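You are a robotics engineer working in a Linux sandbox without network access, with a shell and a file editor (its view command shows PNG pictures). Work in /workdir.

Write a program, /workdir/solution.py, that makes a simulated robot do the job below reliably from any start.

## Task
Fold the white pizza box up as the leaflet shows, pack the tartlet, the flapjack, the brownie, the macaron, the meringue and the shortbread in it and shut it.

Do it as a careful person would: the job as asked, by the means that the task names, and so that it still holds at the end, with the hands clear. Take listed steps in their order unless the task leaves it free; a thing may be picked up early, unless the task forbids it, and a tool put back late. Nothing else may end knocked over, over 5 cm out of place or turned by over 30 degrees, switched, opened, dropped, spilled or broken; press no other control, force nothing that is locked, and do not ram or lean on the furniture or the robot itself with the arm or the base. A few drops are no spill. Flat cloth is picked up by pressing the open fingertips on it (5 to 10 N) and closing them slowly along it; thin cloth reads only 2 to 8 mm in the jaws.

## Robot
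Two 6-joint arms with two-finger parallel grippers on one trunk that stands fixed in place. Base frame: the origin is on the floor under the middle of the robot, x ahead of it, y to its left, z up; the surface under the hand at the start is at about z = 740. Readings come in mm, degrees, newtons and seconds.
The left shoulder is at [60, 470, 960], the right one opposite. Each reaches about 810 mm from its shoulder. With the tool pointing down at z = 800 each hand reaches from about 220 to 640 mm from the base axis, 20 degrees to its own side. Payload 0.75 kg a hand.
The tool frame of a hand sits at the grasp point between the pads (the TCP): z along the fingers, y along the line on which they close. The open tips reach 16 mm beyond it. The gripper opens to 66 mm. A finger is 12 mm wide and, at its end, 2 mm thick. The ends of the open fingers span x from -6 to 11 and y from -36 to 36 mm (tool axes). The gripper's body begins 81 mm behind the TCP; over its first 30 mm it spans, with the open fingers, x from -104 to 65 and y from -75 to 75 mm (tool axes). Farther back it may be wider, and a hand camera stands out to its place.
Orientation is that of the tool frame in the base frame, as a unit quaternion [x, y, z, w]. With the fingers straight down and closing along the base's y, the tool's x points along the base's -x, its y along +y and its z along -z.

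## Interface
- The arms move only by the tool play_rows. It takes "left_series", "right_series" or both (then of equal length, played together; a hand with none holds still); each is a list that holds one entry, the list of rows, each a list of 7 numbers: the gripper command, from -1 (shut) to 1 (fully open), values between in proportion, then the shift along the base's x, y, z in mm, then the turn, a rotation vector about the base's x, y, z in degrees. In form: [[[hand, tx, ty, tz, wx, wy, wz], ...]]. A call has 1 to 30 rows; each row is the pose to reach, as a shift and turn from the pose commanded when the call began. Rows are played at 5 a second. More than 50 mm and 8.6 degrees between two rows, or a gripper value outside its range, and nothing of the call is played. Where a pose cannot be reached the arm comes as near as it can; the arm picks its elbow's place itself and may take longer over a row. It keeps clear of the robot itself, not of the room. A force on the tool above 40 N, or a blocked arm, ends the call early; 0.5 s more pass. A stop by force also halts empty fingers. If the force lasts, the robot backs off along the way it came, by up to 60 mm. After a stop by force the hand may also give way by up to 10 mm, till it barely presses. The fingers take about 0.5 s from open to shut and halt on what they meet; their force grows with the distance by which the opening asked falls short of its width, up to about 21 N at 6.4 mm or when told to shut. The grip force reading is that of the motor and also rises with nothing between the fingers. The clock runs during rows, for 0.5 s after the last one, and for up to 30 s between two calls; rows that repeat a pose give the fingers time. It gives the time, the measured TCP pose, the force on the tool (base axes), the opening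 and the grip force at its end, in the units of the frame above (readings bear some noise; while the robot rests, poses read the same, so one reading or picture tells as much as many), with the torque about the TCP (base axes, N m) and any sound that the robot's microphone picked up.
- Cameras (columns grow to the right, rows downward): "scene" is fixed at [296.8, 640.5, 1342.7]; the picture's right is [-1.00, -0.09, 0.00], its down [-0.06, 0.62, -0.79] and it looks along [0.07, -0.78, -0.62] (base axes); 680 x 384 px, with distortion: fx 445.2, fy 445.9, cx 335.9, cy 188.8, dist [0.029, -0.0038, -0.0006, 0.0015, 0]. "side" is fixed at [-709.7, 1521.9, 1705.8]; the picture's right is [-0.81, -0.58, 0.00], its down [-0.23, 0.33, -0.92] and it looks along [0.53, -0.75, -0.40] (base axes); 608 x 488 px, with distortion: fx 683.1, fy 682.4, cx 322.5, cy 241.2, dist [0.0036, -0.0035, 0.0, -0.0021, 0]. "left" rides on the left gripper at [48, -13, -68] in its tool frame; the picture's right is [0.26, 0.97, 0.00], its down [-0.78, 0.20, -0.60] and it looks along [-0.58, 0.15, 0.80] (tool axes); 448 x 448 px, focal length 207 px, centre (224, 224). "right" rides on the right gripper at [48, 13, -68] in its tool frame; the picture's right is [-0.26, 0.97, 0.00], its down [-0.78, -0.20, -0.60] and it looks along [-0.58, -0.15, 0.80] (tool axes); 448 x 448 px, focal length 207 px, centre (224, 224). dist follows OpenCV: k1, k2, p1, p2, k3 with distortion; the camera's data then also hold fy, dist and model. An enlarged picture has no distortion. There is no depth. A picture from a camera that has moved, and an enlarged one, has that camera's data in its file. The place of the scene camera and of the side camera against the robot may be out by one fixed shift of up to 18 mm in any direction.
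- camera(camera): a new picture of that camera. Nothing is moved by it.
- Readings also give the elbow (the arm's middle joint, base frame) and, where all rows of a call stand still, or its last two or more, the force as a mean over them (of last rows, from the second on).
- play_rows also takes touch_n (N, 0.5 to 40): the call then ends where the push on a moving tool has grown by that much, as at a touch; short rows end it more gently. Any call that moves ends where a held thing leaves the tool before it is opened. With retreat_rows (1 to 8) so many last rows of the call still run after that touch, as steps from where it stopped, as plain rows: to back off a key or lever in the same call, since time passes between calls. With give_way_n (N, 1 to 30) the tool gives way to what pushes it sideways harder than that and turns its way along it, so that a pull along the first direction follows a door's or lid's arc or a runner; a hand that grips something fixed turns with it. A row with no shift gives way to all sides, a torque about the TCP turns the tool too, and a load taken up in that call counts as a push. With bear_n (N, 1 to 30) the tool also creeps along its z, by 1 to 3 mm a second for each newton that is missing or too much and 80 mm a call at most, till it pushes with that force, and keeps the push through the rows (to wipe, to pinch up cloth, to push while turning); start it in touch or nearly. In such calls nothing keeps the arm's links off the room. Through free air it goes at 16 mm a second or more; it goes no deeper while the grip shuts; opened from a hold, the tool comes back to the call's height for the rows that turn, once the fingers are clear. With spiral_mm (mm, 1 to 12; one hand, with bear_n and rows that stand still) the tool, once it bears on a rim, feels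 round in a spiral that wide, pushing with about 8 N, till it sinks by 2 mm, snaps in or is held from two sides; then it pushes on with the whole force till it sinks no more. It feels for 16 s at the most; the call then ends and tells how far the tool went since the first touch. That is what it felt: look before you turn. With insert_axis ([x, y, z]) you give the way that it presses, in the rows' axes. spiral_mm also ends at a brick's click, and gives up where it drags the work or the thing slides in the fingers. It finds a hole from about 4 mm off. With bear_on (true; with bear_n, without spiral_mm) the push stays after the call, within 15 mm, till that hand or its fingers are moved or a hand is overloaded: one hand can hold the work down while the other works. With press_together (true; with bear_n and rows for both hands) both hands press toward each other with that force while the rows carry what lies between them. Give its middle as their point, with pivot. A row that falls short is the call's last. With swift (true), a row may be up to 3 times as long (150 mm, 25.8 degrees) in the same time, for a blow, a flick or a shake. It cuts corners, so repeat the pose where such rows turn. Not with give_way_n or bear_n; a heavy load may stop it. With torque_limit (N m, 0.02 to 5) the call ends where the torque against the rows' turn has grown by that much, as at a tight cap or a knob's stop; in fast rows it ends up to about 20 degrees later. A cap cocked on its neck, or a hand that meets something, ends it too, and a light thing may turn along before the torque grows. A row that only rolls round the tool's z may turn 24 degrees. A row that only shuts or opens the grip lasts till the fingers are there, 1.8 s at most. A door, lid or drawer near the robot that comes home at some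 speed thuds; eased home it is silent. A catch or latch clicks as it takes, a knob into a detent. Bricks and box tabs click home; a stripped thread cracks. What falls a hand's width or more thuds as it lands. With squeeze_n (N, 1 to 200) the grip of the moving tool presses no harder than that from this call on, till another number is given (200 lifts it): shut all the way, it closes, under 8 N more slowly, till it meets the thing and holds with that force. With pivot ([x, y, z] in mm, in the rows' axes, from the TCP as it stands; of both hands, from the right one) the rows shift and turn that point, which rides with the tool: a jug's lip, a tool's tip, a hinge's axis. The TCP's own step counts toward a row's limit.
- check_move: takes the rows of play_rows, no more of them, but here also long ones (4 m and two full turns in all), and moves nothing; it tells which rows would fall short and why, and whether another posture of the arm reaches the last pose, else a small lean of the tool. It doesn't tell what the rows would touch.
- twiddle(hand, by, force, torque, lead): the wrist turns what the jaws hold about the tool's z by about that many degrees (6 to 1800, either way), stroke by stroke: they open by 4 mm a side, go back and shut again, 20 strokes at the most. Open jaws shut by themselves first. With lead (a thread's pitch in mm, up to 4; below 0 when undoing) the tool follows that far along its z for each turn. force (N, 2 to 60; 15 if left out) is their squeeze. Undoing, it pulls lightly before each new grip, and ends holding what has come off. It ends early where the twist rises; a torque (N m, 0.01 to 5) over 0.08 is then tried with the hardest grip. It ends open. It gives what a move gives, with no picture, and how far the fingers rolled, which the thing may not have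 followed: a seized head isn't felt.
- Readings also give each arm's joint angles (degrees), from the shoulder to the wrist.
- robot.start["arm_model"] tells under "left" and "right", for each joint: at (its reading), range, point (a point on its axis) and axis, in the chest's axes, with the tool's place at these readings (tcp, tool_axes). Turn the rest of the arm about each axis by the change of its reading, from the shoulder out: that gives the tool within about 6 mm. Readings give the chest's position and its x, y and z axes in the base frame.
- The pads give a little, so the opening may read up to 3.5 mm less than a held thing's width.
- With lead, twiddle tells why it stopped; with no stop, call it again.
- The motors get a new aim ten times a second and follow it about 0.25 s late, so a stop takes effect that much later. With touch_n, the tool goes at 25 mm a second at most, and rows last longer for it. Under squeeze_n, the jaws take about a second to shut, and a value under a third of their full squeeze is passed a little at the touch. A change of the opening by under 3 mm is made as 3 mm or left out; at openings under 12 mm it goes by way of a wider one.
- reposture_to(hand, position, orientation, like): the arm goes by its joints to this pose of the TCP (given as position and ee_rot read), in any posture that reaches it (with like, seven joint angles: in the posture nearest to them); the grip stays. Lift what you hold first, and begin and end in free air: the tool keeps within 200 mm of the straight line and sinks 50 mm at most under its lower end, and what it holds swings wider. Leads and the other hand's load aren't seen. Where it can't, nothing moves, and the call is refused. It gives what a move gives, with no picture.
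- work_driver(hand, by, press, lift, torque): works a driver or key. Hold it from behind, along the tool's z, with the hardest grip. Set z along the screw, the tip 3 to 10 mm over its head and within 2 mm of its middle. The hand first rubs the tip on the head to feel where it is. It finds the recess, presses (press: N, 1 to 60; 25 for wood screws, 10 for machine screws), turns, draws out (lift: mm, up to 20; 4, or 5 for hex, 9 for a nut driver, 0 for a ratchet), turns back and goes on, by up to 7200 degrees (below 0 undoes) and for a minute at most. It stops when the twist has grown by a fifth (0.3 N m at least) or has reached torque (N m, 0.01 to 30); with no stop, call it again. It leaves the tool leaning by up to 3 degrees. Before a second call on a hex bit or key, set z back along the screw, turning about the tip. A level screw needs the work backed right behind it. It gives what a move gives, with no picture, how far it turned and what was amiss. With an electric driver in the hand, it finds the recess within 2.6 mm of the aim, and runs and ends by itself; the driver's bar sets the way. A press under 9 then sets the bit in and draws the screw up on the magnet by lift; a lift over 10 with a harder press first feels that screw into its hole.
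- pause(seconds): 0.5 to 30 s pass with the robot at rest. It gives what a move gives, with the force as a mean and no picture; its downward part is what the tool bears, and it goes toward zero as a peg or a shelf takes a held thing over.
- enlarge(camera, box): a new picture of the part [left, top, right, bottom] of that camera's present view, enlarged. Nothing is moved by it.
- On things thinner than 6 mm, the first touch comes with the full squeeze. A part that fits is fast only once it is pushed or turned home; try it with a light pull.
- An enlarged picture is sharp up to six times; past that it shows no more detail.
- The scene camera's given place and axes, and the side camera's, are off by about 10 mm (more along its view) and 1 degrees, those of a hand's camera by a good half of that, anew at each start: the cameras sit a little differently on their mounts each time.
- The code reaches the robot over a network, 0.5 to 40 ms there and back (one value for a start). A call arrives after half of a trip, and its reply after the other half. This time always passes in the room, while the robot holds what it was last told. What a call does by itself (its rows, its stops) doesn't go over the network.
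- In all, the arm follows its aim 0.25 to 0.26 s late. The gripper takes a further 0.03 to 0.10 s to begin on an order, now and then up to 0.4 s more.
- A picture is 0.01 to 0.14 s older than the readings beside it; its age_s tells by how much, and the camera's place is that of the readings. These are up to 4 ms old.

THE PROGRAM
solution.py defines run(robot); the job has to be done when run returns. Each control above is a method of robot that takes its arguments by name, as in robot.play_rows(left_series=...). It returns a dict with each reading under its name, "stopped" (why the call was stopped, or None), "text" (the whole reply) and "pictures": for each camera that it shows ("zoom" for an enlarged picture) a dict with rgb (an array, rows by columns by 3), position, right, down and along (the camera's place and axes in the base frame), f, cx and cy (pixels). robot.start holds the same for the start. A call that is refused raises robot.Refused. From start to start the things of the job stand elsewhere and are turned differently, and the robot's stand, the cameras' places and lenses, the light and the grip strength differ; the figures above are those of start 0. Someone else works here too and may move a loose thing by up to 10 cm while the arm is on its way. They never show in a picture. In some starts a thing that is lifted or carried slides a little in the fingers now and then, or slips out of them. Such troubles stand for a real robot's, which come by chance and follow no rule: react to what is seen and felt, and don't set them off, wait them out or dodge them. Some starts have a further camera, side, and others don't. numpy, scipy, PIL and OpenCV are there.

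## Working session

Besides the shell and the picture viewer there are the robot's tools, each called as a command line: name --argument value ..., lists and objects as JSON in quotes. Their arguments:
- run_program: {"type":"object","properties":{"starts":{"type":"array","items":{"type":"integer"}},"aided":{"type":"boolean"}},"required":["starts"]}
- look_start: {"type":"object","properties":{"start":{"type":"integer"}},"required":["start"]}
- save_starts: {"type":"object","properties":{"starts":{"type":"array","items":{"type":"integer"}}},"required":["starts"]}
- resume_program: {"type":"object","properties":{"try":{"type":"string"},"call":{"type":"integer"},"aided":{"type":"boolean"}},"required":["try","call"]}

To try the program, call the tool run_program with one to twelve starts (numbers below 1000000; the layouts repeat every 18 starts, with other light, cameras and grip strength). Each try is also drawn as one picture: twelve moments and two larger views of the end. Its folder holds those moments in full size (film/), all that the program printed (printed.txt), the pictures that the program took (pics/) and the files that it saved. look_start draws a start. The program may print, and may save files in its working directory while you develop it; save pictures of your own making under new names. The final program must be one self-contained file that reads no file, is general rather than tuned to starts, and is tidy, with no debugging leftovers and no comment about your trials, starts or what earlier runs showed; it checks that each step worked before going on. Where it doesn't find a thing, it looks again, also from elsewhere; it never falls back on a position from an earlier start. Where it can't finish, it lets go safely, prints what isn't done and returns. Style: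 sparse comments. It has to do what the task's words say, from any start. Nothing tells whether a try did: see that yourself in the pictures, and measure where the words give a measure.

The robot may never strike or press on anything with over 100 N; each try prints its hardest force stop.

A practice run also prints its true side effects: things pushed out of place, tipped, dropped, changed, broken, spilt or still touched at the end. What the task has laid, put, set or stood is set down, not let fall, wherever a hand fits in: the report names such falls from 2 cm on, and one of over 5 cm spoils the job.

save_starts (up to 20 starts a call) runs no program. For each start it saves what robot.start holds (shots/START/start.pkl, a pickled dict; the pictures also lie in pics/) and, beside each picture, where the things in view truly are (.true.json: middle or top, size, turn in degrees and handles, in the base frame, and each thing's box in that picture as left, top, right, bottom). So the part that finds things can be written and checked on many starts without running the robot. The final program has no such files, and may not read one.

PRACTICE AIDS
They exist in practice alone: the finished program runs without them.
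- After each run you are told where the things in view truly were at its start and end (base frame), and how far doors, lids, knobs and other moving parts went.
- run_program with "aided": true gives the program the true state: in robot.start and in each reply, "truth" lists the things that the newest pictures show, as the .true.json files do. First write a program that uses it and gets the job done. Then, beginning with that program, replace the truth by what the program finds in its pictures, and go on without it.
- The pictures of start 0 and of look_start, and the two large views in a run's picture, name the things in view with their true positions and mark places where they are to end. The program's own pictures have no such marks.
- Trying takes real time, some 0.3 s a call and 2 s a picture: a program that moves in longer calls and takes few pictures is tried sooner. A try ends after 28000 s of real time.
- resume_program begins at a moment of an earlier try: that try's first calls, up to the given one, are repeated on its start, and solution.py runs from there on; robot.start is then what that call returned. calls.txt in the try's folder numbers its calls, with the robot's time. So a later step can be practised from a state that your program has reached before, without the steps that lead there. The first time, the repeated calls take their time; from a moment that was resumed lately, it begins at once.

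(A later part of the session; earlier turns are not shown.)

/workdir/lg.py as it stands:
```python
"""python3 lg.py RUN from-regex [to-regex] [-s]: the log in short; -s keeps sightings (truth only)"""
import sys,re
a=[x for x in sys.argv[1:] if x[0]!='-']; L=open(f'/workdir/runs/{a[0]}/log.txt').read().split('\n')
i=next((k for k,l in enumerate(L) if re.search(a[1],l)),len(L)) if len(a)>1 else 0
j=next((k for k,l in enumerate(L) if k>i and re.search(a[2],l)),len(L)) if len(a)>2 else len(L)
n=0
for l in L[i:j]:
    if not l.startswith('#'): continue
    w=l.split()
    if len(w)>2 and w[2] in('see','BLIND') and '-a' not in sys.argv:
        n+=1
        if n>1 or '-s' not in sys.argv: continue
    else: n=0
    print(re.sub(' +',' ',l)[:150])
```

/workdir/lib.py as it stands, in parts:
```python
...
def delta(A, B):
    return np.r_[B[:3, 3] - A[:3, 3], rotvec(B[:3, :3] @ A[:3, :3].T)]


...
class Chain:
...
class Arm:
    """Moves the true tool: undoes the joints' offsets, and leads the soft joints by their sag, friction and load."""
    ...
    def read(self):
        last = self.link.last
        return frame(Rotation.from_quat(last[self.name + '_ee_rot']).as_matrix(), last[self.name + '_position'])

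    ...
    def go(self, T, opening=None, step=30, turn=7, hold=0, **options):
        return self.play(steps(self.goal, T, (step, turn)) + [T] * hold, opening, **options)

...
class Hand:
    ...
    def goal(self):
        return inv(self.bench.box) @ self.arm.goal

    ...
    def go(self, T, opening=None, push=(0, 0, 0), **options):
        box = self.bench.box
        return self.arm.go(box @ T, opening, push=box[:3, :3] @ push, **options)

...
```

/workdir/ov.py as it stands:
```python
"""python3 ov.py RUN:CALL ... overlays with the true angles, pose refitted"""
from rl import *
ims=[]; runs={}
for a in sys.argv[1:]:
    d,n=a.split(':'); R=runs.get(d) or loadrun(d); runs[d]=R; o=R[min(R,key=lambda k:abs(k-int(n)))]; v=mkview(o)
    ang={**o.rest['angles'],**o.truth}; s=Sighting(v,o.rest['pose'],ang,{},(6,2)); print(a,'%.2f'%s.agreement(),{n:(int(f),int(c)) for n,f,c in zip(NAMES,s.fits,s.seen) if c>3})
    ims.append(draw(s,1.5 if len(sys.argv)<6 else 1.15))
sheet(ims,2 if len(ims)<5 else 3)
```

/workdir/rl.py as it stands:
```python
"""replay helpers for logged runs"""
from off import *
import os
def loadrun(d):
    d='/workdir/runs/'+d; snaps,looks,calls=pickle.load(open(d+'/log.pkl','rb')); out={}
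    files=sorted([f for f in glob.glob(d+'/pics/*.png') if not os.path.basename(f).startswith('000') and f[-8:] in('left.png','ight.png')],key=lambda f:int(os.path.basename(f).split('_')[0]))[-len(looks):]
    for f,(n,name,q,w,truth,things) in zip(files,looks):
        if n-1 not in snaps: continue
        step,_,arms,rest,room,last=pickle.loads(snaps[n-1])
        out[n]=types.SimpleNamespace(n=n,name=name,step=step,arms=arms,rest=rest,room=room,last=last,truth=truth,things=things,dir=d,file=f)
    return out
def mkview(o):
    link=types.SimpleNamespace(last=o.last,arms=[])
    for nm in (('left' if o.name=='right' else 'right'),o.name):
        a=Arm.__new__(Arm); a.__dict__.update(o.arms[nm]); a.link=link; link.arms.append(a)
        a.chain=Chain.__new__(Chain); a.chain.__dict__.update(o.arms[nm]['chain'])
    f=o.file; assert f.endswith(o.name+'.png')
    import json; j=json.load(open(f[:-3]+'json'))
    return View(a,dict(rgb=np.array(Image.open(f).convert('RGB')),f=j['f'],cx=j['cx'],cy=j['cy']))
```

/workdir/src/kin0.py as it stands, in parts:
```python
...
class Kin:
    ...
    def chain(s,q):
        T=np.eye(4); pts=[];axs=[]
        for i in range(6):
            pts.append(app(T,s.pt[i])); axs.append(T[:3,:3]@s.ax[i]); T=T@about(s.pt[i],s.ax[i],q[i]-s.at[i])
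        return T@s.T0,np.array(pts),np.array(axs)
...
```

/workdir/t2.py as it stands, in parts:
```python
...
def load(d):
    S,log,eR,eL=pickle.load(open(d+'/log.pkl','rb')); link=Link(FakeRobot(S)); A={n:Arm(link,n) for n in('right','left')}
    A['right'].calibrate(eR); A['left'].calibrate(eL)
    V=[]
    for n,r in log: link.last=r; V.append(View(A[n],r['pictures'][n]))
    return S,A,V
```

View /workdir/runs/101_start110/film.png

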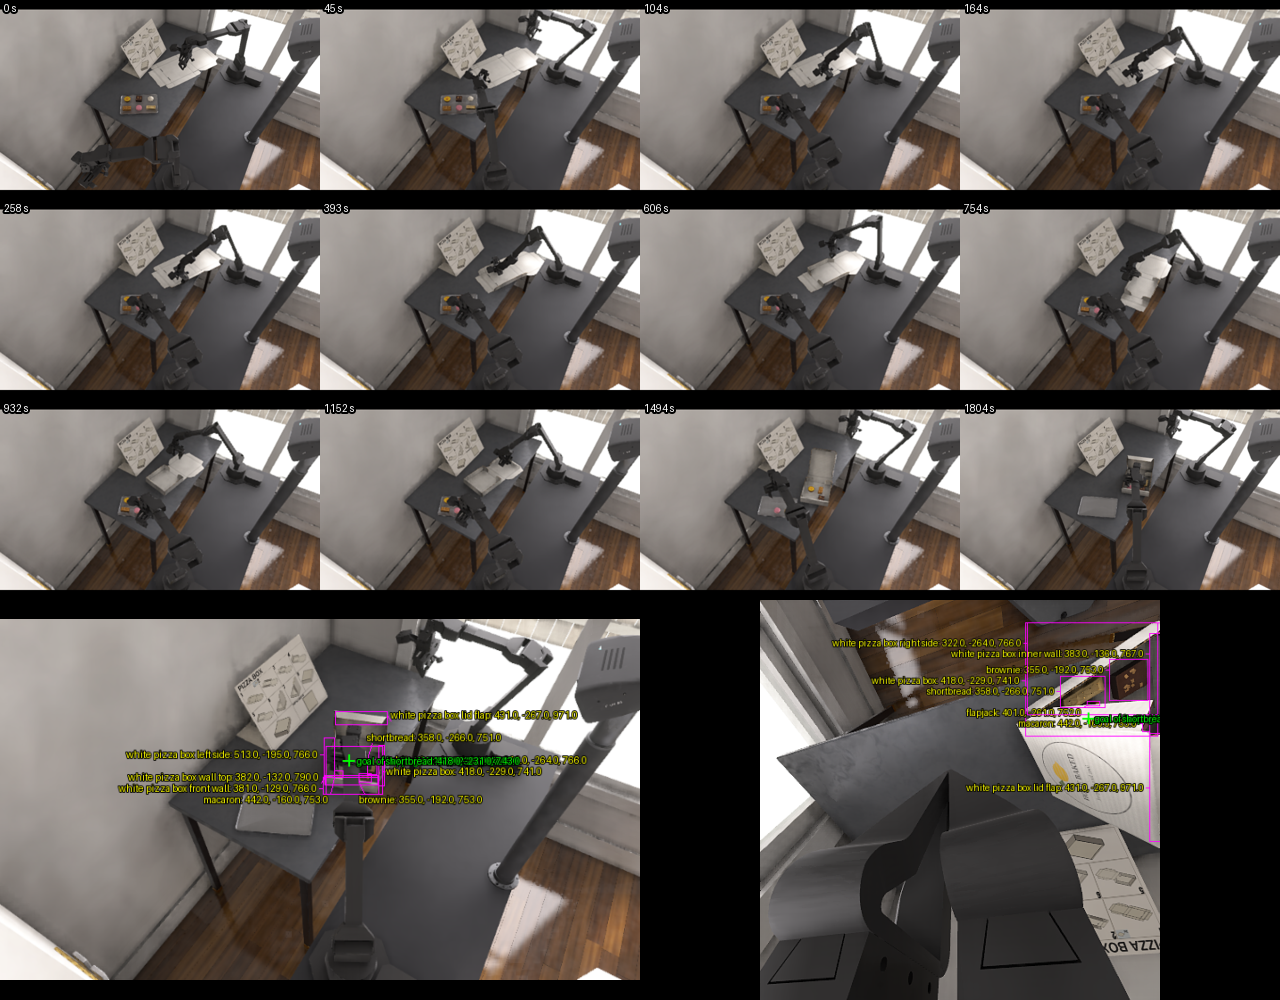

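```bash
cd /workdir; ls runs/101_start110/pics | grep png | sort -n | tail -14 | tr '\n' ' '; cat mp.py; cat cl.py; python3 lg.py 101_start110 'crease the wings' 'raise the back' -a | cut -c1-120
```

```text
1131_left.png 1141_left.png 1151_left.png 1154_left.png 1157_left.png 1167_left.png 1177_left.png 1191_left.png 1207_left.png 1230_left.png 1254_left.png 1278_left.png 1303_left.png 1327_left.png """python3 mp.py RUN[:CALL] ...: mosaic of the calibration views with the room's limits, and the box at the call"""
from rl import *
ims=[]
for a in sys.argv[1:]:
    d,*n=a.split(':'); R=loadrun(d); snaps=pickle.load(open(f'/workdir/runs/{d}/log.pkl','rb'))[0]
    k=min(k for k in snaps if pickle.loads(snaps[k])[0]>=1); _,_,arms,rest,room,_=pickle.loads(snaps[k])
    room_=Room.__new__(Room); room_.__dict__.update(room)
    corner,size,scale=np.array([60,-900]),(350,640),2; st=[]
    for c in [c for c in R if c<k][1:]:
        rgb,seen=mkview(R[c]).from_above(corner,size,scale,TABLE); st.append(np.where(seen[...,None],np.float32(rgb),np.nan))
    im=np.uint8(np.nan_to_num(np.nanmedian(st,0))).copy()
    cells=corner+(np.indices(size).transpose(1,2,0)+.5)*scale; P=np.concatenate([cells,np.full(size+(1,),TABLE)],-1)
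    for f,col in((room_.from_leaflet(P),(255,0,0)),(room_.from_tray(P),(0,0,255)),(P[...,0]-room_.edge,(255,0,255)),(P[...,0]-184,(255,255,0)),(P[...,1]-room_.end,(0,255,255))): im[abs(f)<1.1]=col
    for kk,col in [(k,(0,255,0))]+[(max(c for c in snaps if c<=int(x)),(255,128,0)) for x in n]:
        r=pickle.loads(snaps[kk])[3]; p=edge_points(stacked(r['angles'],r['pose']),slice(None)); ij=np.clip(((p[:,:2]-corner)/scale).astype(int),0,np.array(size)-1); im[ij[:,0],ij[:,1]]=col
        print(d,kk,r['pose'].round(),'box margin %.0f'%room_.box_margin(on_table(r['pose']),r['angles']),{x:np.round(room[x],2) for x in('edge','foot','slant','left_end','right_end','end')})
    im=im[::-1,::-1].copy(); cv2.putText(im,a,(5,15),0,.5,(255,255,0)); ims.append(im)
sheet(ims,2)
"""python3 cl.py RUN a b [l|r]: calls with tip pose in the box frame"""
from rl import *
d=sys.argv[1]; a,b=int(sys.argv[2]),int(sys.argv[3]); snaps,looks,calls=pickle.load(open(f'/workdir/runs/{d}/log.pkl','rb')); prev={}
for n,c,r in calls:
    if n>b: break
    if n<a-1: continue
    k=max([k for k in snaps if k<=n] or [min(snaps)]); step,_,arms,rest,room,last=pickle.loads(snaps[k]); out=[]
    for nm in ('left','right'):
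        A=Arm.__new__(Arm); A.__dict__.update(arms[nm]); A.link=types.SimpleNamespace(last=r); A.chain=Chain.__new__(Chain); A.chain.__dict__.update(arms[nm]['chain'])
        T=inv(on_table(rest['pose']))@A.pose; v=np.r_[T[:3,3],A.width]; F=A.force@rot(Z*rest['pose'][2])
        if (nm not in prev or abs(v-prev[nm]).max()>.4 or r['stopped']) and nm[0] in (sys.argv[4] if len(sys.argv)>4 else 'lr'):
            out.append('%s %.0f %.1f %.1f w%.1f F %.0f %.0f %.0f'%(nm[0],*v,*F))
        prev[nm]=v
    if n>=a and out: print(n,*out,'STOP' if r['stopped'] else '')
#637 880s == crease the wings and the flap 18:54
#638 883s MOVE [ 381. -129. 160.] -> [ 460. -165. 164.] [ 540. -200. 168.] grip [103. 0. 30.]
#649 901s see r 541 -203 167 d3 0.87/151
#654 907s feel far wing level -0.3 skew 0.2
#667 923s bite far wing tilt 25 w 37.1 x -34.6 extra 8
#672 929s see r 522 -198 168 d19 0.90/165 fwi 11(11)
#682 945s bite far wing tilt 48 w 38.1 x -29.3 extra 4
#687 952s see r 520 -196 167 d3 0.89/159 fwi 38(40)
#697 967s bite far wing tilt 48 w 2.4 x -17.8 extra 5
#702 975s see r 521 -194 166 d2 0.85/128 fwi 79(79)
#713 995s overbend far wing top 168 168
#716 998s see r 520 -195 166 d1 0.79/167* fwi 109(99)
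#719 1001s see r 519 -196 166 d2 0.87/84
#724 1007s feel flap level -0.4 skew 0.4
#736 1022s bite flap tilt 25 w 36.8 x -1.5 extra 3
#741 1028s see r 521 -190 166 d6 0.92/110 flap 14(11)
#751 1044s bite flap tilt 38 w 36.4 x -5.0 extra 8
#756 1051s see r 524 -182 166 d8 0.90/111 flap 26(25)?
#765 1065s bite flap tilt 38 w 32.2 x -1.5 extra 1
#770 1072s see r 526 -176 166 d6 0.92/105 flap 32(34)
#780 1087s bite flap tilt 38 w 2.4 x -5.4 extra 1
#785 1095s see r 526 -177 166 d1 0.83/75* flap 65(68)
#796 1114s overbend flap top 128 128
#799 1116s see r 525 -177 166 d1 0.83/67* flap 70(74)
#810 1136s overbend flap top 135 135
#813 1138s see r 525 -178 166 d1 0.84/66* flap 73(76)
#824 1158s overbend flap top 142 142
#827 1160s see r 525 -178 166 d0 0.84/65 flap 84(82)
#827 1160s MOVE [ 525. -178. 166.] -> [ 390. -178. 166.] [ 390. -150. 204.] grip [103. 0. 30.]
#838 1180s see r 391 -149 203 d2 0.76/160*
#843 1187s feel near wing level -0.4 skew 0.2
#857 1204s bite near wing tilt 25 w 0.0 x -0.7 extra -1
#862 1211s see r 381 -148 207 d10 0.79/184* nwi 13(10)?
#872 1227s bite near wing tilt 48 w 36.0 x -9.7 extra 5
#877 1234s see r 385 -145 208 d5 0.79/188* nwi 26(30)?
#887 1249s bite near wing tilt 48 w 27.6 x -4.1 extra 3
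#892 1256s see r 387 -142 209 d3 0.80/150* nwi 48(45)
#901 1272s bite near wing tilt 48 w 2.8 x -3.5 extra 5
#906 1279s see r 387 -142 208 d1 0.77/144* nwi 76(74)
#916 1299s overbend near wing top 168 168
#919 1302s see r 388 -142 208 d0 0.79/184* nwi 110(95)
```

```bash
cd /workdir; python3 - <<'E'
import cv2,numpy as np
ims=[cv2.imread(f'runs/101_start110/pics/{n}_left.png') for n in (1191,1207,1230,1254,1278,1327)]
cv2.imwrite('v/m.png',np.vstack([np.hstack(ims[:3]),np.hstack(ims[3:])]))
E
python3 cl.py 101_start110 1124 1176; python3 cl.py 101_start127 985 1020 | head -0
```

```text
1124 l 3 -103.0 97.2 w0.0 F -0 0 0 r 183 204.7 316.2 w29.7 F -1 0 -0 
1125 l 2 -104.4 74.5 w0.0 F -1 1 1 
1126 l 2 -105.5 72.3 w0.0 F 1 1 1 
1127 l 4 -112.3 49.4 w0.0 F 1 -0 2 
1128 l 3 -112.0 48.8 w0.0 F 0 3 12 
1129 r 1 313.1 236.2 w0.0 F 3 -4 -1 
1130 r -1 310.7 112.3 w0.0 F -1 -1 1 
1131 r -4 271.3 158.4 w0.0 F -2 4 -1 
1132 r -2 42.2 94.6 w0.0 F -1 0 4 
1133 r -1 50.8 82.9 w0.0 F -1 -1 3 
1134 l -0 -111.1 82.3 w0.0 F -0 1 -2 r -1 51.1 82.4 w0.0 F 0 -1 3 
1135 l 4 -148.2 111.7 w0.0 F 0 4 -0 r -1 51.3 81.8 w0.0 F -1 1 3 
1136 l 2 -178.0 175.4 w64.8 F -2 4 -0 
1137 l 2 -178.8 174.7 w64.8 F -1 3 -1 r -0 47.6 70.5 w0.0 F 0 0 3 
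1138 l 0 -176.0 174.8 w64.8 F 0 3 -1 r 0 50.5 70.3 w0.0 F -0 -0 3 
1140 l 1 -146.1 116.0 w0.0 F -0 -4 1 
1141 l 1 -109.9 108.0 w0.0 F -0 -4 0 
1142 l 2 -109.6 106.0 w0.0 F 1 -3 0 
1143 l -2 -85.3 100.7 w0.0 F 1 -8 1 r 1 50.8 69.3 w0.0 F 1 1 1 
1144 l -2 -84.7 100.2 w0.0 F 0 -4 1 r 1 48.5 66.1 w0.0 F 3 -1 1 
1145 l -1 -88.2 88.2 w0.0 F 0 1 1 
1146 r -0 47.5 64.5 w0.0 F 1 0 1 
1147 l -1 -88.4 82.6 w0.0 F -1 2 2 
1148 l -0 -89.7 80.4 w0.0 F -1 0 4 r -2 46.4 62.2 w0.0 F -1 1 4 
1149 l 0 -92.1 78.0 w0.0 F -0 3 -1 
1150 l -0 -109.0 79.7 w0.0 F -0 5 -1 
1151 l 2 -148.1 107.7 w0.0 F -0 3 -3 
1152 l 2 -148.8 107.1 w0.0 F -1 3 -2 
1154 l 1 -149.0 107.4 w0.0 F 0 3 -1 r -2 44.1 55.1 w0.0 F -1 0 10 
1155 l 1 -149.5 109.7 w0.0 F -0 2 -0 r -1 43.8 54.6 w0.0 F -2 -1 11 
1156 r 1 50.3 71.4 w0.0 F 1 -0 -2 
1157 r -0 46.3 160.8 w0.0 F 1 -0 -1 
1158 r 191 199.7 310.2 w0.0 F 1 -1 -2 
1159 l -3 -164.0 168.3 w65.1 F 2 -6 -1 r 191 200.0 311.5 w0.0 F -1 0 -1 
1160 l -3 -164.5 168.7 w65.1 F 1 -6 -1 
1162 l -3 -93.0 99.2 w0.0 F -0 1 1 
1163 l -0 -92.0 76.1 w0.0 F -0 1 1 
1164 l 1 -92.3 73.1 w0.0 F 0 1 1 
1165 l 5 -99.5 50.8 w0.0 F -1 2 2 
1167 r 1 189.8 259.3 w0.0 F 3 -2 -0 
1168 r 2 189.4 126.3 w0.0 F -0 0 1 
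1169 r 3 136.9 115.6 w0.0 F -3 2 -2 
1170 l 4 -99.8 50.1 w0.0 F -0 -2 13 r -8 97.3 102.7 w0.0 F 8 10 26 
1171 l 5 -98.8 79.5 w0.0 F -1 1 -2 r -9 94.8 102.3 w0.0 F 8 10 25 
1172 l -1 -137.0 110.6 w0.0 F -0 5 -1 r -9 93.2 102.1 w0.0 F 7 9 25 
1173 l 0 -165.0 175.7 w65.1 F -0 4 0 r -9 91.1 101.6 w0.0 F 6 8 23 
1174 l -0 -165.5 175.5 w65.1 F -1 -0 -0 r -10 89.2 97.5 w0.0 F -0 0 -1 STOP
1175 r -10 89.7 97.4 w0.0 F -0 -1 -2 
1176 l 2 -180.3 217.2 w65.1 F -1 4 -0 Exception ignored on flushing sys.stdout:
BrokenPipeError: [Errno 32] Broken pipe
```

View /workdir/v/m.png

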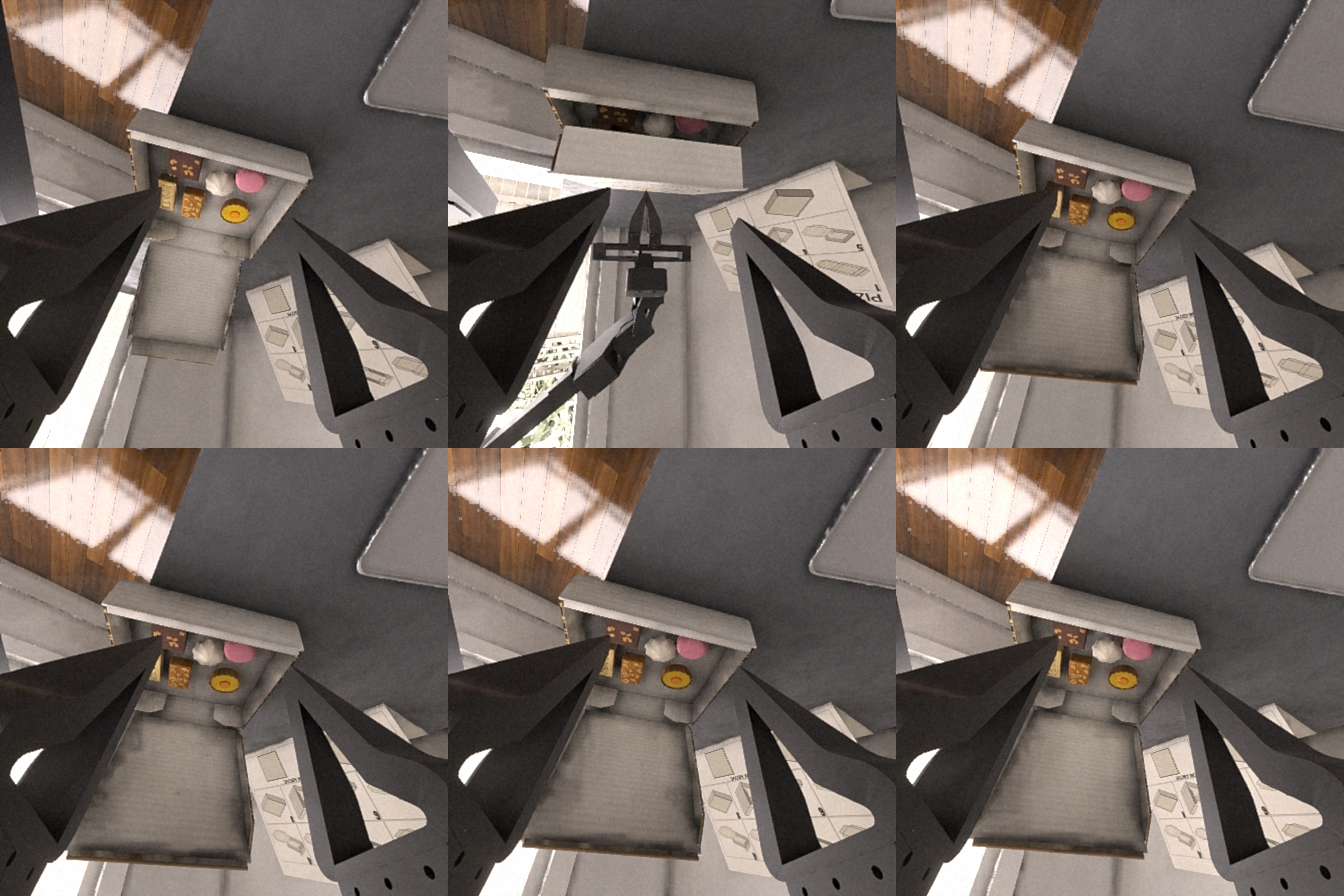

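```bash
cd /workdir; cat > go.py <<'E'
"""python3 go.py RUN arm a b: goal versus pose at the snapshots"""
from rl import *
d,nm=sys.argv[1:3]; a,b=int(sys.argv[3]),int(sys.argv[4]); snaps,looks,calls=pickle.load(open(f'/workdir/runs/{d}/log.pkl','rb')); prev=None
for k in sorted(snaps):
    if not a<=k<=b: continue
    step,_,arms,rest,room,last=pickle.loads(snaps[k])
    A=Arm.__new__(Arm); A.__dict__.update(arms[nm]); A.link=types.SimpleNamespace(last=last); A.chain=Chain.__new__(Chain); A.chain.__dict__.update(arms[nm]['chain'])
    if prev is not None and abs(A.goal-prev).max()<.01: continue
    prev=A.goal
    print(k,'goal',A.goal[:3,3].round(),'miss',delta(A.goal,A.pose).round(1),'cmd-read',delta(A.read(),A.command)[:3].round(1),'sync',int(A.synced),'q',np.round(last[nm+'_joint angles']).astype(int),'trim',abs(A.trim).max().round(1))
E
python3 go.py 101_start110 left 880 1260
```

```text
887 goal [ 300.  330. 1030.] miss [-4.3  6.2  3.   0.2  0.2 -0.2] cmd-read [ 1.9 -3.8  3. ] sync 1 q [ 29 -16   0 108   2  85  29] trim 0.4
942 goal [ 361. -116.  745.] miss [ 1.3  0.9 -1.4  0.3  0.2 -0.2] cmd-read [ -1.5   8.9 -21.1] sync 1 q [ 64  60   0  54  -5  39 159] trim 0.9
962 goal [328.  15. 890.] miss [-0.9  0.4  1.9 -0.4  0.  -0.3] cmd-read [ 3.4 -0.4 17.8] sync 1 q [ 59  27   0  82   6  54 -15] trim 0.2
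966 goal [660. 108. 845.] miss [ 3.6  7.6 -2.6  0.1  0.5  0.5] cmd-read [ 2.3 -6.4 15.2] sync 1 q [31 57  0 43  1 43  2] trim 0.5
976 goal [ 427. -151.  787.] miss [-1.6  0.7 -0.7 -0.1 -0.   0.1] cmd-read [ 3.1 -8.  17.4] sync 1 q [ 57  64   0  42  17  33 -23] trim 0.6
986 goal [610. 180. 845.] miss [ 0.5  2.2  1.4 -0.1  0.7  0.4] cmd-read [ 4.3 -1.7 11. ] sync 1 q [ 40  54   0  50 -39  67  87] trim 0.7
989 goal [561. 220. 928.] miss [ 1.7 -2.6 -0.5 -0.1 -0.1  0.3] cmd-read [ 0.3  1.9 20.6] sync 1 q [26 32  0 68  2 62 -2] trim 0.6
992 goal [616. 195. 845.] miss [-0.2  1.6 -3.   0.2  0.1 -0.3] cmd-read [ 4.  -6.1 14.5] sync 1 q [ 36  48   0  60 -34  55  76] trim 0.4
1002 goal [ 366. -185.  787.] miss [-1.7 -0.1 -5.7  0.5  0.2 -0.5] cmd-read [-0.1 -6.4 19.3] sync 1 q [ 64  65   0  41  10  33 -13] trim 0.7
1012 goal [586.  60. 844.] miss [ 1.3  5.1 -2.5 -0.1 -0.   0.1] cmd-read [ 4.8 -6.  16.6] sync 1 q [ 36  55   0  44   8  54 -14] trim 0.6
1022 goal [ 321. -109.  762.] miss [-1.4 -0.7 -0.7  0.1 -0.1  0.1] cmd-read [ 1.6 -9.1 13.9] sync 1 q [66 57  0 55  4 46 -6] trim 0.5
1032 goal [539. 128. 844.] miss [ 7.6  5.6 -5.6  0.2 -0.   0.8] cmd-read [-0.8 -6.6 15. ] sync 1 q [36 40  0 71 -1 47  8] trim 0.6
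1035 goal [518. 161. 935.] miss [-6.1 -5.3  0.2  0.1  0.3 -0.5] cmd-read [ 5.5  1.1 25.5] sync 1 q [35 36  0 58  2 76 -1] trim 0.5
1038 goal [537. 152. 844.] miss [-3.8 -3.1 -2.2 -0.3 -0.1 -0.3] cmd-read [ 7.3  3.9 10.6] sync 1 q [35 36  0 78  0 43  5] trim 0.5
1047 goal [407. -83. 768.] miss [-1.8 -2.   2.1 -0.3 -0.1 -0.3] cmd-read [ 3.2 -6.9 15. ] sync 1 q [ 57  61   0  44   8  53 -17] trim 0.3
1057 goal [516.   9. 844.] miss [ 4.7  6.3 -0.9  0.5  0.2  0.5] cmd-read [-0.1 -5.5 28.3] sync 1 q [ 43  50   0  52  10  52 -20] trim 0.7
1060 goal [482.  65. 928.] miss [ 1.7  3.4  1.9 -0.  -0.  -0. ] cmd-read [-4.1 -3.4 20.5] sync 1 q [44 37  0 58  2 67 -2] trim 0.7
1063 goal [498.  38. 844.] miss [-0.2  2.5 -7.4  0.8  0.4  0.1] cmd-read [-3.6 -4.9  7.8] sync 1 q [45 42  0 69  2 43  0] trim 0.7
1073 goal [ 380. -124.  783.] miss [-6.3 -2.1 -3.6 -0.   0.1 -0.1] cmd-read [ 2.6 -5.8 15.6] sync 1 q [ 59  65   0  36  15  54 -32] trim 0.4
1083 goal [468.  81. 845.] miss [1.4 0.4 2.4 0.2 0.2 0.3] cmd-read [ 4.  -0.3 20.6] sync 1 q [ 54  47   0  60 -30  72  96] trim 0.6
1086 goal [452. 114. 935.] miss [-2.9  2.2 -3.8  0.3  0.2  0. ] cmd-read [ 2.   0.5 21.1] sync 1 q [42 30  0 68  2 72 -2] trim 0.6
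1089 goal [462. 117. 845.] miss [ 1.   3.9 -1.5  0.7  0.3  0.3] cmd-read [-0.8 -3.8  5.2] sync 1 q [ 52  37   0  80 -32  58  91] trim 0.6
1098 goal [ 322. -186.  783.] miss [-0.9  0.7 -0.8  0.1  0.3 -0.1] cmd-read [-1.7 -8.4 16.9] sync 1 q [68 69  0 29  4 50 -4] trim 0.5
1108 goal [351. -55. 926.] miss [ 4.2 -1.7 17.3 -0.8 -0.6  0.3] cmd-read [-0.9  4.2  0.2] sync 1 q [61 34  0 63  2 56 -1] trim 0.8
1122 goal [364. -69. 890.] miss [-0.8 -6.3 24.3 -2.3  0.   0.2] cmd-read [ -0.6  -3.  -12.4] sync 1 q [ 60  48   0  41   6  72 -11] trim 0.8
1138 goal [360. -62. 905.] miss [-0.3  0.9  9.8  0.2  0.5 -0.1] cmd-read [ 2.8  3.8 -4.7] sync 1 q [ 62  28   0  84  -2  24 -10] trim 0.9
1155 goal [369. -86. 835.] miss [-0.6 -0.8 14.7 -0.8 -0.  -0.4] cmd-read [ 3.1  0.8 -4.7] sync 1 q [62 38  0 81 -3 17 -8] trim 1.0
1160 goal [362. -67. 890.] miss [ 4.3 -4.3 18.7 -1.  -0.7  1. ] cmd-read [  2.9   1.9 -15.1] sync 1 q [ 60  48   0  42   4  72 -10] trim 0.9
1184 goal [366. -75. 890.] miss [ 2.7  3.7 -6.6  0.8 -0.2  0.4] cmd-read [ 4.  -3.6 13.6] sync 1 q [ 60  51   0  41   4  72 -11] trim 0.9
1208 goal [361. -72. 890.] miss [ 2.7 -2.2 -0.5  0.3  0.   0.5] cmd-read [ 3.   0.2 13.2] sync 1 q [60 50  0 41  4 72 -9] trim 0.7
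1232 goal [361. -71. 890.] miss [ 1.1 -1.8 -1.5 -0.   0.1 -0.2] cmd-read [ 3.5 -0.7 14.6] sync 1 q [ 60  50   0  43   4  71 -10] trim 0.7
1256 goal [360. -69. 890.] miss [ 3.3  3.4  0.1  0.1 -0.1 -0. ] cmd-read [ 4.  -4.  12.9] sync 1 q [ 60  48   0  46   4  69 -10] trim 0.7
```

```bash
cd /workdir; ls runs/101_start110/; python3 cl.py 101_start110 1095 1109 l; grep -n "" runs/101_start110/calls.txt | sed -n 1168,1180p | cut -c1-260; grep -h "STOP\|LOST\|BLOCKED" runs/101_start1{10,25,29,30,33,37,17,24,26,27,32}/log.txt | cut -c1-150
```

```text
calls.txt
film
film.png
log.pkl
log.txt
pics
printed.txt
solution.py
1095 l -164 -218.6 10.1 w25.5 F -1 1 1 
1096 l -163 -219.5 23.7 w25.5 F -1 3 -3 
1097 l 69 19.9 42.7 w25.5 F 0 -8 1 
1100 l 68 26.7 35.5 w25.5 F 1 -4 2 
1101 l 68 25.4 33.5 w25.5 F 1 -8 2 
1102 l 70 22.2 28.2 w25.5 F 1 -6 2 
1104 l 69 21.4 26.1 w33.6 F -0 -0 3 
1105 l 69 22.1 56.9 w33.6 F -0 8 -2 
1106 l 70 23.4 106.7 w33.6 F -0 -1 -1 
1107 l -5 -88.2 204.7 w65.8 F -1 5 -0 
1108 l -5 -90.5 203.4 w65.8 F -1 6 0 
1168:1168 1684.6 s play_rows
1169:1169 1686.1 s play_rows
1170:1170 1689.3 s play_rows
1171:1171 1690.4 s play_rows
1172:1172 1691.4 s play_rows
1173:1173 1692.5 s play_rows
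1174:1174 1694.0 s play_rows
1175:1175 1695.2 s play_rows
1176:1176 1696.5 s play_rows
1177:1177 1697.3 s reposture_to
1178:1178 1698.4 s play_rows
1179:1179 1700.0 s play_rows
1180:1180 1700.7 s reposture_to
#258 318s STOP row 2 (right hand): the force on the tool passed its limit 
#1174 1694s STOP row 5 (right hand): the force on the tool passed its limit 
#1198 1725s STOP row 4 (right hand): the force on the tool passed its limit 
#1222 1758s STOP row 6 (right hand): the force on the tool passed its limit 
#1246 1791s STOP row 5 (right hand): the force on the tool passed its limit 
#355 497s STOP row 5 (right hand): the force on the tool passed its limit 
#518 732s STOP row 1 (left hand): the held thing left the tool; the comman
#521 735s STOP row 1 (left hand): the held thing left the tool; the comman
#589 816s STOP row 4 (right hand): the force on the tool passed its limit 
#296 389s STOP row 2 (right hand): the force on the tool passed its limit 
#168 201s STOP row 4 (right hand): the held thing left the tool; the comma
#258 328s STOP row 3 (right hand): the held thing left the tool; the comma
#619 856s STOP row 4 (right hand): the force on the tool passed its limit 
#98 112s STOP row 2 (right hand): the force on the tool passed its limit 
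#184 236s STOP row 4 (right hand): the held thing left the tool; the comma
#264 352s STOP row 2 (right hand): the force on the tool passed its limit 
#427 605s STOP row 5 (right hand): the force on the tool passed its limit 
#438 616s STOP row 3 (right hand): the force on the tool passed its limit 
#580 817s STOP row 1 (left hand): the held thing left the tool; the comman
#583 821s STOP row 1 (left hand): the held thing left the tool; the comman
#896 1270s STOP row 5 (right hand): the force on the tool passed its limit 
#170 216s STOP row 3 (right hand): the force on the tool passed its limit 
#513 723s STOP row 2 (left hand): the held thing left the tool; the comman
#516 726s STOP row 1 (left hand): the held thing left the tool; the comman
#519 730s STOP row 1 (left hand): the held thing left the tool; the comman
#255 335s BLOCKED the robot keeps the hand off the table
```

```bash
cd /workdir; python3 - <<'E'
from rl import *
snaps,looks,calls=pickle.load(open('runs/101_start118/log.pkl','rb'))
for n,c,r in calls:
    if 752<=n<=778: print(n,c[:5],'%.1f'%r['time'],np.round(r['right_position']),'w',r['right_width'],np.round(r['right_joint angles']).astype(int),np.round(r['right_ft_force']).astype(int))
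print(calls[5][2].keys())
import json
st=pickle.load(open('shots/0/start.pkl','rb')); print(st['arm_model']['right']['range'])
E
python3 ov.py 101_start118:767 101_start118:793 101_start118:830 2>&1 | tail -3; grep -rn "measured one\|short" --include=*.txt runs/0[0-4]*/printed.txt | cut -c1-330 | awk -F: '{k=substr($3,1,40); if(!(k in s)){s[k]=1; print}}' | head -12
```

```text
752 play_ 1048.1 [ 414. -539.  764.] w 60.0 [-12  24   0 120   3  32 -98] [ 1  0 -1]
753 play_ 1049.0 [ 417. -538.  763.] w 60.0 [-12  26   0 117   2  37 -97] [-3  1  0]
754 play_ 1049.8 [ 417. -538.  764.] w 60.0 [-12  26   0 117   3  37 -97] [ 2  0 -1]
755 play_ 1051.3 [ 411. -538.  758.] w 54.2 [-12  26   0 118   3  36 -98] [ 5 -2  3]
756 play_ 1052.0 [ 411. -538.  757.] w 54.0 [-12  26   0 120   3  33 -98] [ 5  0 12]
757 play_ 1052.7 [ 411. -538.  757.] w 54.0 [-12  26   0 120   3  33 -98] [ 6  0 16]
758 play_ 1054.5 [ 408. -539.  757.] w 51.0 [-12  25   0 121   3  33 -98] [ 9 -2 15]
759 play_ 1055.6 [ 400. -538.  758.] w 50.8 [-12  24   0 123   3  30 -98] [11 -2 19]
760 play_ 1057.2 [ 390. -538.  760.] w 49.6 [-13  21   0 128   4  24 -99] [12 -2 21]
761 play_ 1058.8 [ 380. -539.  764.] w 48.4 [ -13   18    0  135    7   15 -102] [12 -1 20]
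762 play_ 1060.8 [ 349. -532.  760.] w 0.0 [-12  15   0 144  -1   6 -93] [-6  2 34]
763 play_ 1064.4 [ 428. -540.  759.] w 64.4 [-12  26   0 118   3  32 -97] [-6  0  7]
764 play_ 1065.1 [ 431. -540.  768.] w 64.0 [-12  25   0 118   3  33 -98] [ 1  0 -1]
765 play_ 1066.8 [ 364. -533.  909.] w 64.0 [-13  -4   0 125   3  54 -99] [ 2  0 -1]
766 pause 1068.0 [ 363. -532.  909.] w 64.0 [-13  -4   0 125   3  55 -99] [ 2 -1  0]
768 play_ 1071.3 [ 410. -535.  762.] w 60.0 [-11  25   0 119   3  36 -99] [-2  0  1]
769 play_ 1072.0 [ 411. -535.  763.] w 60.0 [-11  25   0 119   3  37 -99] [-1  0 -1]
770 play_ 1073.5 [ 405. -535.  758.] w 54.4 [-11  26   0 120   2  36 -99] [ 6 -2  3]
771 play_ 1074.2 [ 404. -536.  758.] w 54.2 [ -12   24    0  122    3   31 -100] [ 6 -1 10]
772 play_ 1075.6 [ 402. -536.  758.] w 53.8 [ -12   24    0  123    3   30 -100] [ 7 -1 10]
773 play_ 1077.1 [ 384. -537.  764.] w 40.0 [ -13   18    0  134    8   15 -106] [ 5  0 17]
774 play_ 1078.8 [ 359. -530.  762.] w 0.0 [-11  16   0 144  -8   3 -87] [-1 -2 19]
775 play_ 1080.1 [ 360. -530.  762.] w 3.4 [-11  16   0 144 -11   2 -84] [ 1  0 14]
776 play_ 1081.3 [ 360. -531.  770.] w 62.8 [-11  14   0 144  -4   4 -92] [ 5 -1  7]
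777 play_ 1082.4 [ 360. -531.  770.] w 64.8 [-11  14   0 144  -4   4 -92] [ 6 -1  6]
778 play_ 1084.0 [ 346. -528.  820.] w 65.8 [-12   1   0 145   0  16 -96] [ 0  0 -3]
dict_keys(['stopped', 'time', 'left_position', 'left_ee_rot', 'left_ft_force', 'left_mean force', 'left_torque', 'left_width', 'left_finger_force', 'left_joint angles', 'left_elbow', 'right_position', 'right_ee_rot', 'right_ft_force', 'right_mean force', 'right_torque', 'right_width', 'right_finger_force', 'right_joint angles', 'right_elbow', 'chest position', 'chest axes'])
[[-175.0, 175.0], [-104.0, 70.0], [0.0, 0.0], [2.0, 178.0], [-175.0, 175.0], [-105.0, 126.0], [-175.0, 175.0]]
101_start118:767 0.84 {'base': (8, 12), 'front': (10, 12), 'rim': (22, 22), 'inner': (5, 6), 'back': (10, 10), 'lid': (3, 3), 'near wing': (4, 13), 'far wall': (9, 9), 'far front ear': (1, 3), 'far back ear': (6, 6), 'far wing': (40, 40)}
101_start118:793 0.90 {'base': (8, 12), 'front': (16, 17), 'rim': (20, 21), 'inner': (3, 3), 'back': (10, 10), 'lid': (3, 3), 'near wall': (2, 3), 'near wing': (12, 12), 'far wall': (9, 9), 'far front ear': (1, 3), 'far back ear': (4, 6), 'far wing': (40, 40)}
101_start118:830 0.90 {'base': (2, 6), 'front': (23, 24), 'rim': (20, 20), 'inner': (3, 3), 'back': (9, 9), 'lid': (4, 4), 'flap': (4, 4), 'near wall': (2, 3), 'near wing': (15, 15), 'far wall': (6, 9), 'far front ear': (1, 3), 'far back ear': (5, 6), 'far wing': (47, 47)}
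runs/002_start0/printed.txt:2:[{'name': 'white pizza box', 'centre': [452.0, -228.0, 741.0], 'size': [203.0, 213.0, 3.0], 'yaw': -175.0, 'tilt': 0, 'foot_top_z': [740.0, 743.0]}, {'name': 'tartlet', 'centre': [434.0, 248.0, 753.0], 'size': [50.0, 50.0, 18.0], 'yaw': -114.0, 'tilt': 0, 'foot_top_z': [744.0, 762.0]}, {'name': 'whi
runs/006_start0/printed.txt:37:38.8 r z-15 tip [61.5 -2.3  3.2] err [ 1.5 -2.3 18.2] [0.4 0.1 0.6] F [0.4 0.3 0.5] w 0.0 0.0 stopped in row 2 (right hand): the force on the tool passed its limit at 42 N (the readings are from after the stop); the commanded pose is now the measured one 
runs/006_start0/printed.txt:69:{'stopped': None, 'text': 'right hand would fall short: row 2 (row 2: joint 2 at its end (1 is at the shoulder); short by 485.0 mm and 0.0 degrees; no clear posture reaches the last pose from here)', 'right hand would fall short': 'row 2 (row 2: joint 2 at its end (1 is at the shoulder); short by 4
runs/013_start0/printed.txt:38:30 r  [121.8   0.5  12.3] e [  1.    0.5 -16.5] [-0.6  1.1  0.5] F [-0.4  0.7 -0.6] w 56.6 0.1 stopped in row 1 (right hand): the force on the tool passed its limit at 42 N (the readings are from after the stop); the commanded pose is now the measured one
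```

```bash
cd /workdir; cat > fw.py <<'E'
import sys,glob,re
name=sys.argv[2]
for d in sorted(glob.glob(sys.argv[1])):
    L=open(d+'/log.txt').read().split('\n'); pose=None; out=[]
    for i,l in enumerate(L):
        w=l.split()
        if len(w)>6 and w[2]=='see': pose=w[4:7]
        if ' bite '+name in l:
            m=re.search(r'tilt (\S+) w (\S+) x (\S+)',l)
            nx=next((x for x in L[i:] if ' see ' in x),''); t=re.search(r'(\w+) (-?\d+)\((-?\w+)\)',nx)
            if not out: out.append('@'+','.join(pose))
            out.append('t%s w%.0f x%.0f>%s(%s)'%(m[1],float(m[2]),float(m[3]),*(t.groups()[1:] if t else '??')))
    print(d[5:].replace('_start',' '),' | '.join(out[:7]),len(out)-1)
E
python3 fw.py 'runs/10[01]_start*' 'far wing'
```

```text
100 110 @493,-192,180 | t48 w36 x-36>30(26) | t48 w28 x-21>47(46) | t48 w2 x-21>75(74) 3
100 111 @357,-116,159 | t25 w49 x-32>22(16) | t48 w33 x-11>41(39) | t48 w2 x-32>73(72) 3
100 112 @357,-152,180 | t15 w18 x-44>5(3) | t25 w48 x-56>23(18) | t48 w31 x-39>36(33) | t48 w3 x-24>69(68) 4
100 114 @332,-152,162 | t15 w0 x-31>7(1) | t21 w0 x-34>21(6) | t48 w36 x-29>24(22) | t48 w3 x-25>76(76) 4
100 115 @362,-117,168 | t21 w14 x-27>12(6) | t48 w36 x-19>31(26) | t48 w3 x-20>71(69) 3
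100 117 @348,-157,179 | t15 w0 x-46>1(0) | t15 w0 x-40>1(1) | t23 w0 x-25>32(4) | t48 w36 x-29>26(21) | t48 w3 x-30>66(66) 5
100 118  -1
100 119 @358,-109,155 | t9 w26 x-25>0(0) | t15 w10 x-19>2(1) | t25 w49 x-24>22(17) | t48 w34 x-13>39(37) | t48 w3 x-18>75(74) 5
100 120 @358,-131,163 | t21 w0 x-27>19(7) | t48 w36 x-18>29(26) | t48 w3 x-13>65(65) 3
100 122 @360,-130,162 | t25 w49 x-30>20(15) | t48 w33 x-21>37(34) | t48 w3 x-13>70(69) 3
100 124 @286,-147,184 | t15 w0 x-40>2(0) | t23 w0 x-18>14(2) | t35 w0 x-32>18(10) | t48 w36 x-29>29(26) | t48 w2 x-25>76(75) 5
100 125 @356,-126,162 | t15 w15 x-30>17(1) | t35 w0 x-19>3(3) | t25 w50 x-41>23(17) | t48 w34 x-23>42(41) | t48 w3 x-12>70(70) 5
101 110 @541,-203,167 | t25 w37 x-35>11(11) | t48 w38 x-29>38(40) | t48 w2 x-18>79(79) 3
101 117 @349,-159,179 | t15 w0 x-32>-0(0) | t-3 w36 x-9>17(0) | t23 w0 x-20>1(0) | t15 w24 x-37>1(0) | t15 w1 x-36>1(0) | t-3 w39 x-12>22(1) 13
101 118 @320,-261,173 | t15 w0 x-49>15(1) | t23 w0 x-33>9(1) | t23 w0 x-27>9(0) | t23 w0 x-22>13(0) | t23 w0 x-0>13(0) | t35 w0 x-10>8(0) 20
101 124 @339,-147,162 | t-1 w44 x-19>6(1) | t23 w0 x-25>1(0) | t-3 w37 x-11>16(1) | t23 w0 x-20>4(3) | t21 w0 x-30>10(6) | t48 w36 x-30>26(23) 7
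101 125 @349,-129,162 | t15 w8 x-19>0(1) | t48 w0 x-16>14(3) | t48 w0 x-17>31(28) | t48 w2 x-14>76(76) 4
101 126 @360,-111,156 | t21 w23 x-18>10(9) | t48 w36 x-25>28(27) | t48 w3 x-16>73(72) 3
101 127 @372,-122,162 | t21 w0 x-32>11(5) | t48 w36 x-22>28(25) | t48 w24 x-16>52(52) | t48 w3 x-13>71(70) 4
101 129 @356,-125,162 | t25 w36 x-26>13(10) | t48 w36 x-22>29(26) | t48 w6 x-27>82(82) 3
101 130 @364,-140,181 | t15 w14 x-45>1(2) | t48 w36 x-30>26(21) | t48 w2 x-31>71(71) 3
101 132 @335,-155,162 | t15 w0 x-24>1(2) | t-3 w44 x-12>16(4) | t35 w0 x-19>21(13) | t48 w35 x-17>32(33) | t48 w3 x-16>70(70) 5
101 133 @374,-126,166 | t25 w37 x-26>13(10) | t48 w35 x-19>33(32) | t48 w2 x-16>76(76) 3
101 137 @359,-110,156 | t15 w10 x-21>3(4) | t-3 w37 x-11>14(6) | t48 w36 x-14>31(28) | t48 w27 x-16>49(47) | t48 w3 x-16>69(68) 5
```

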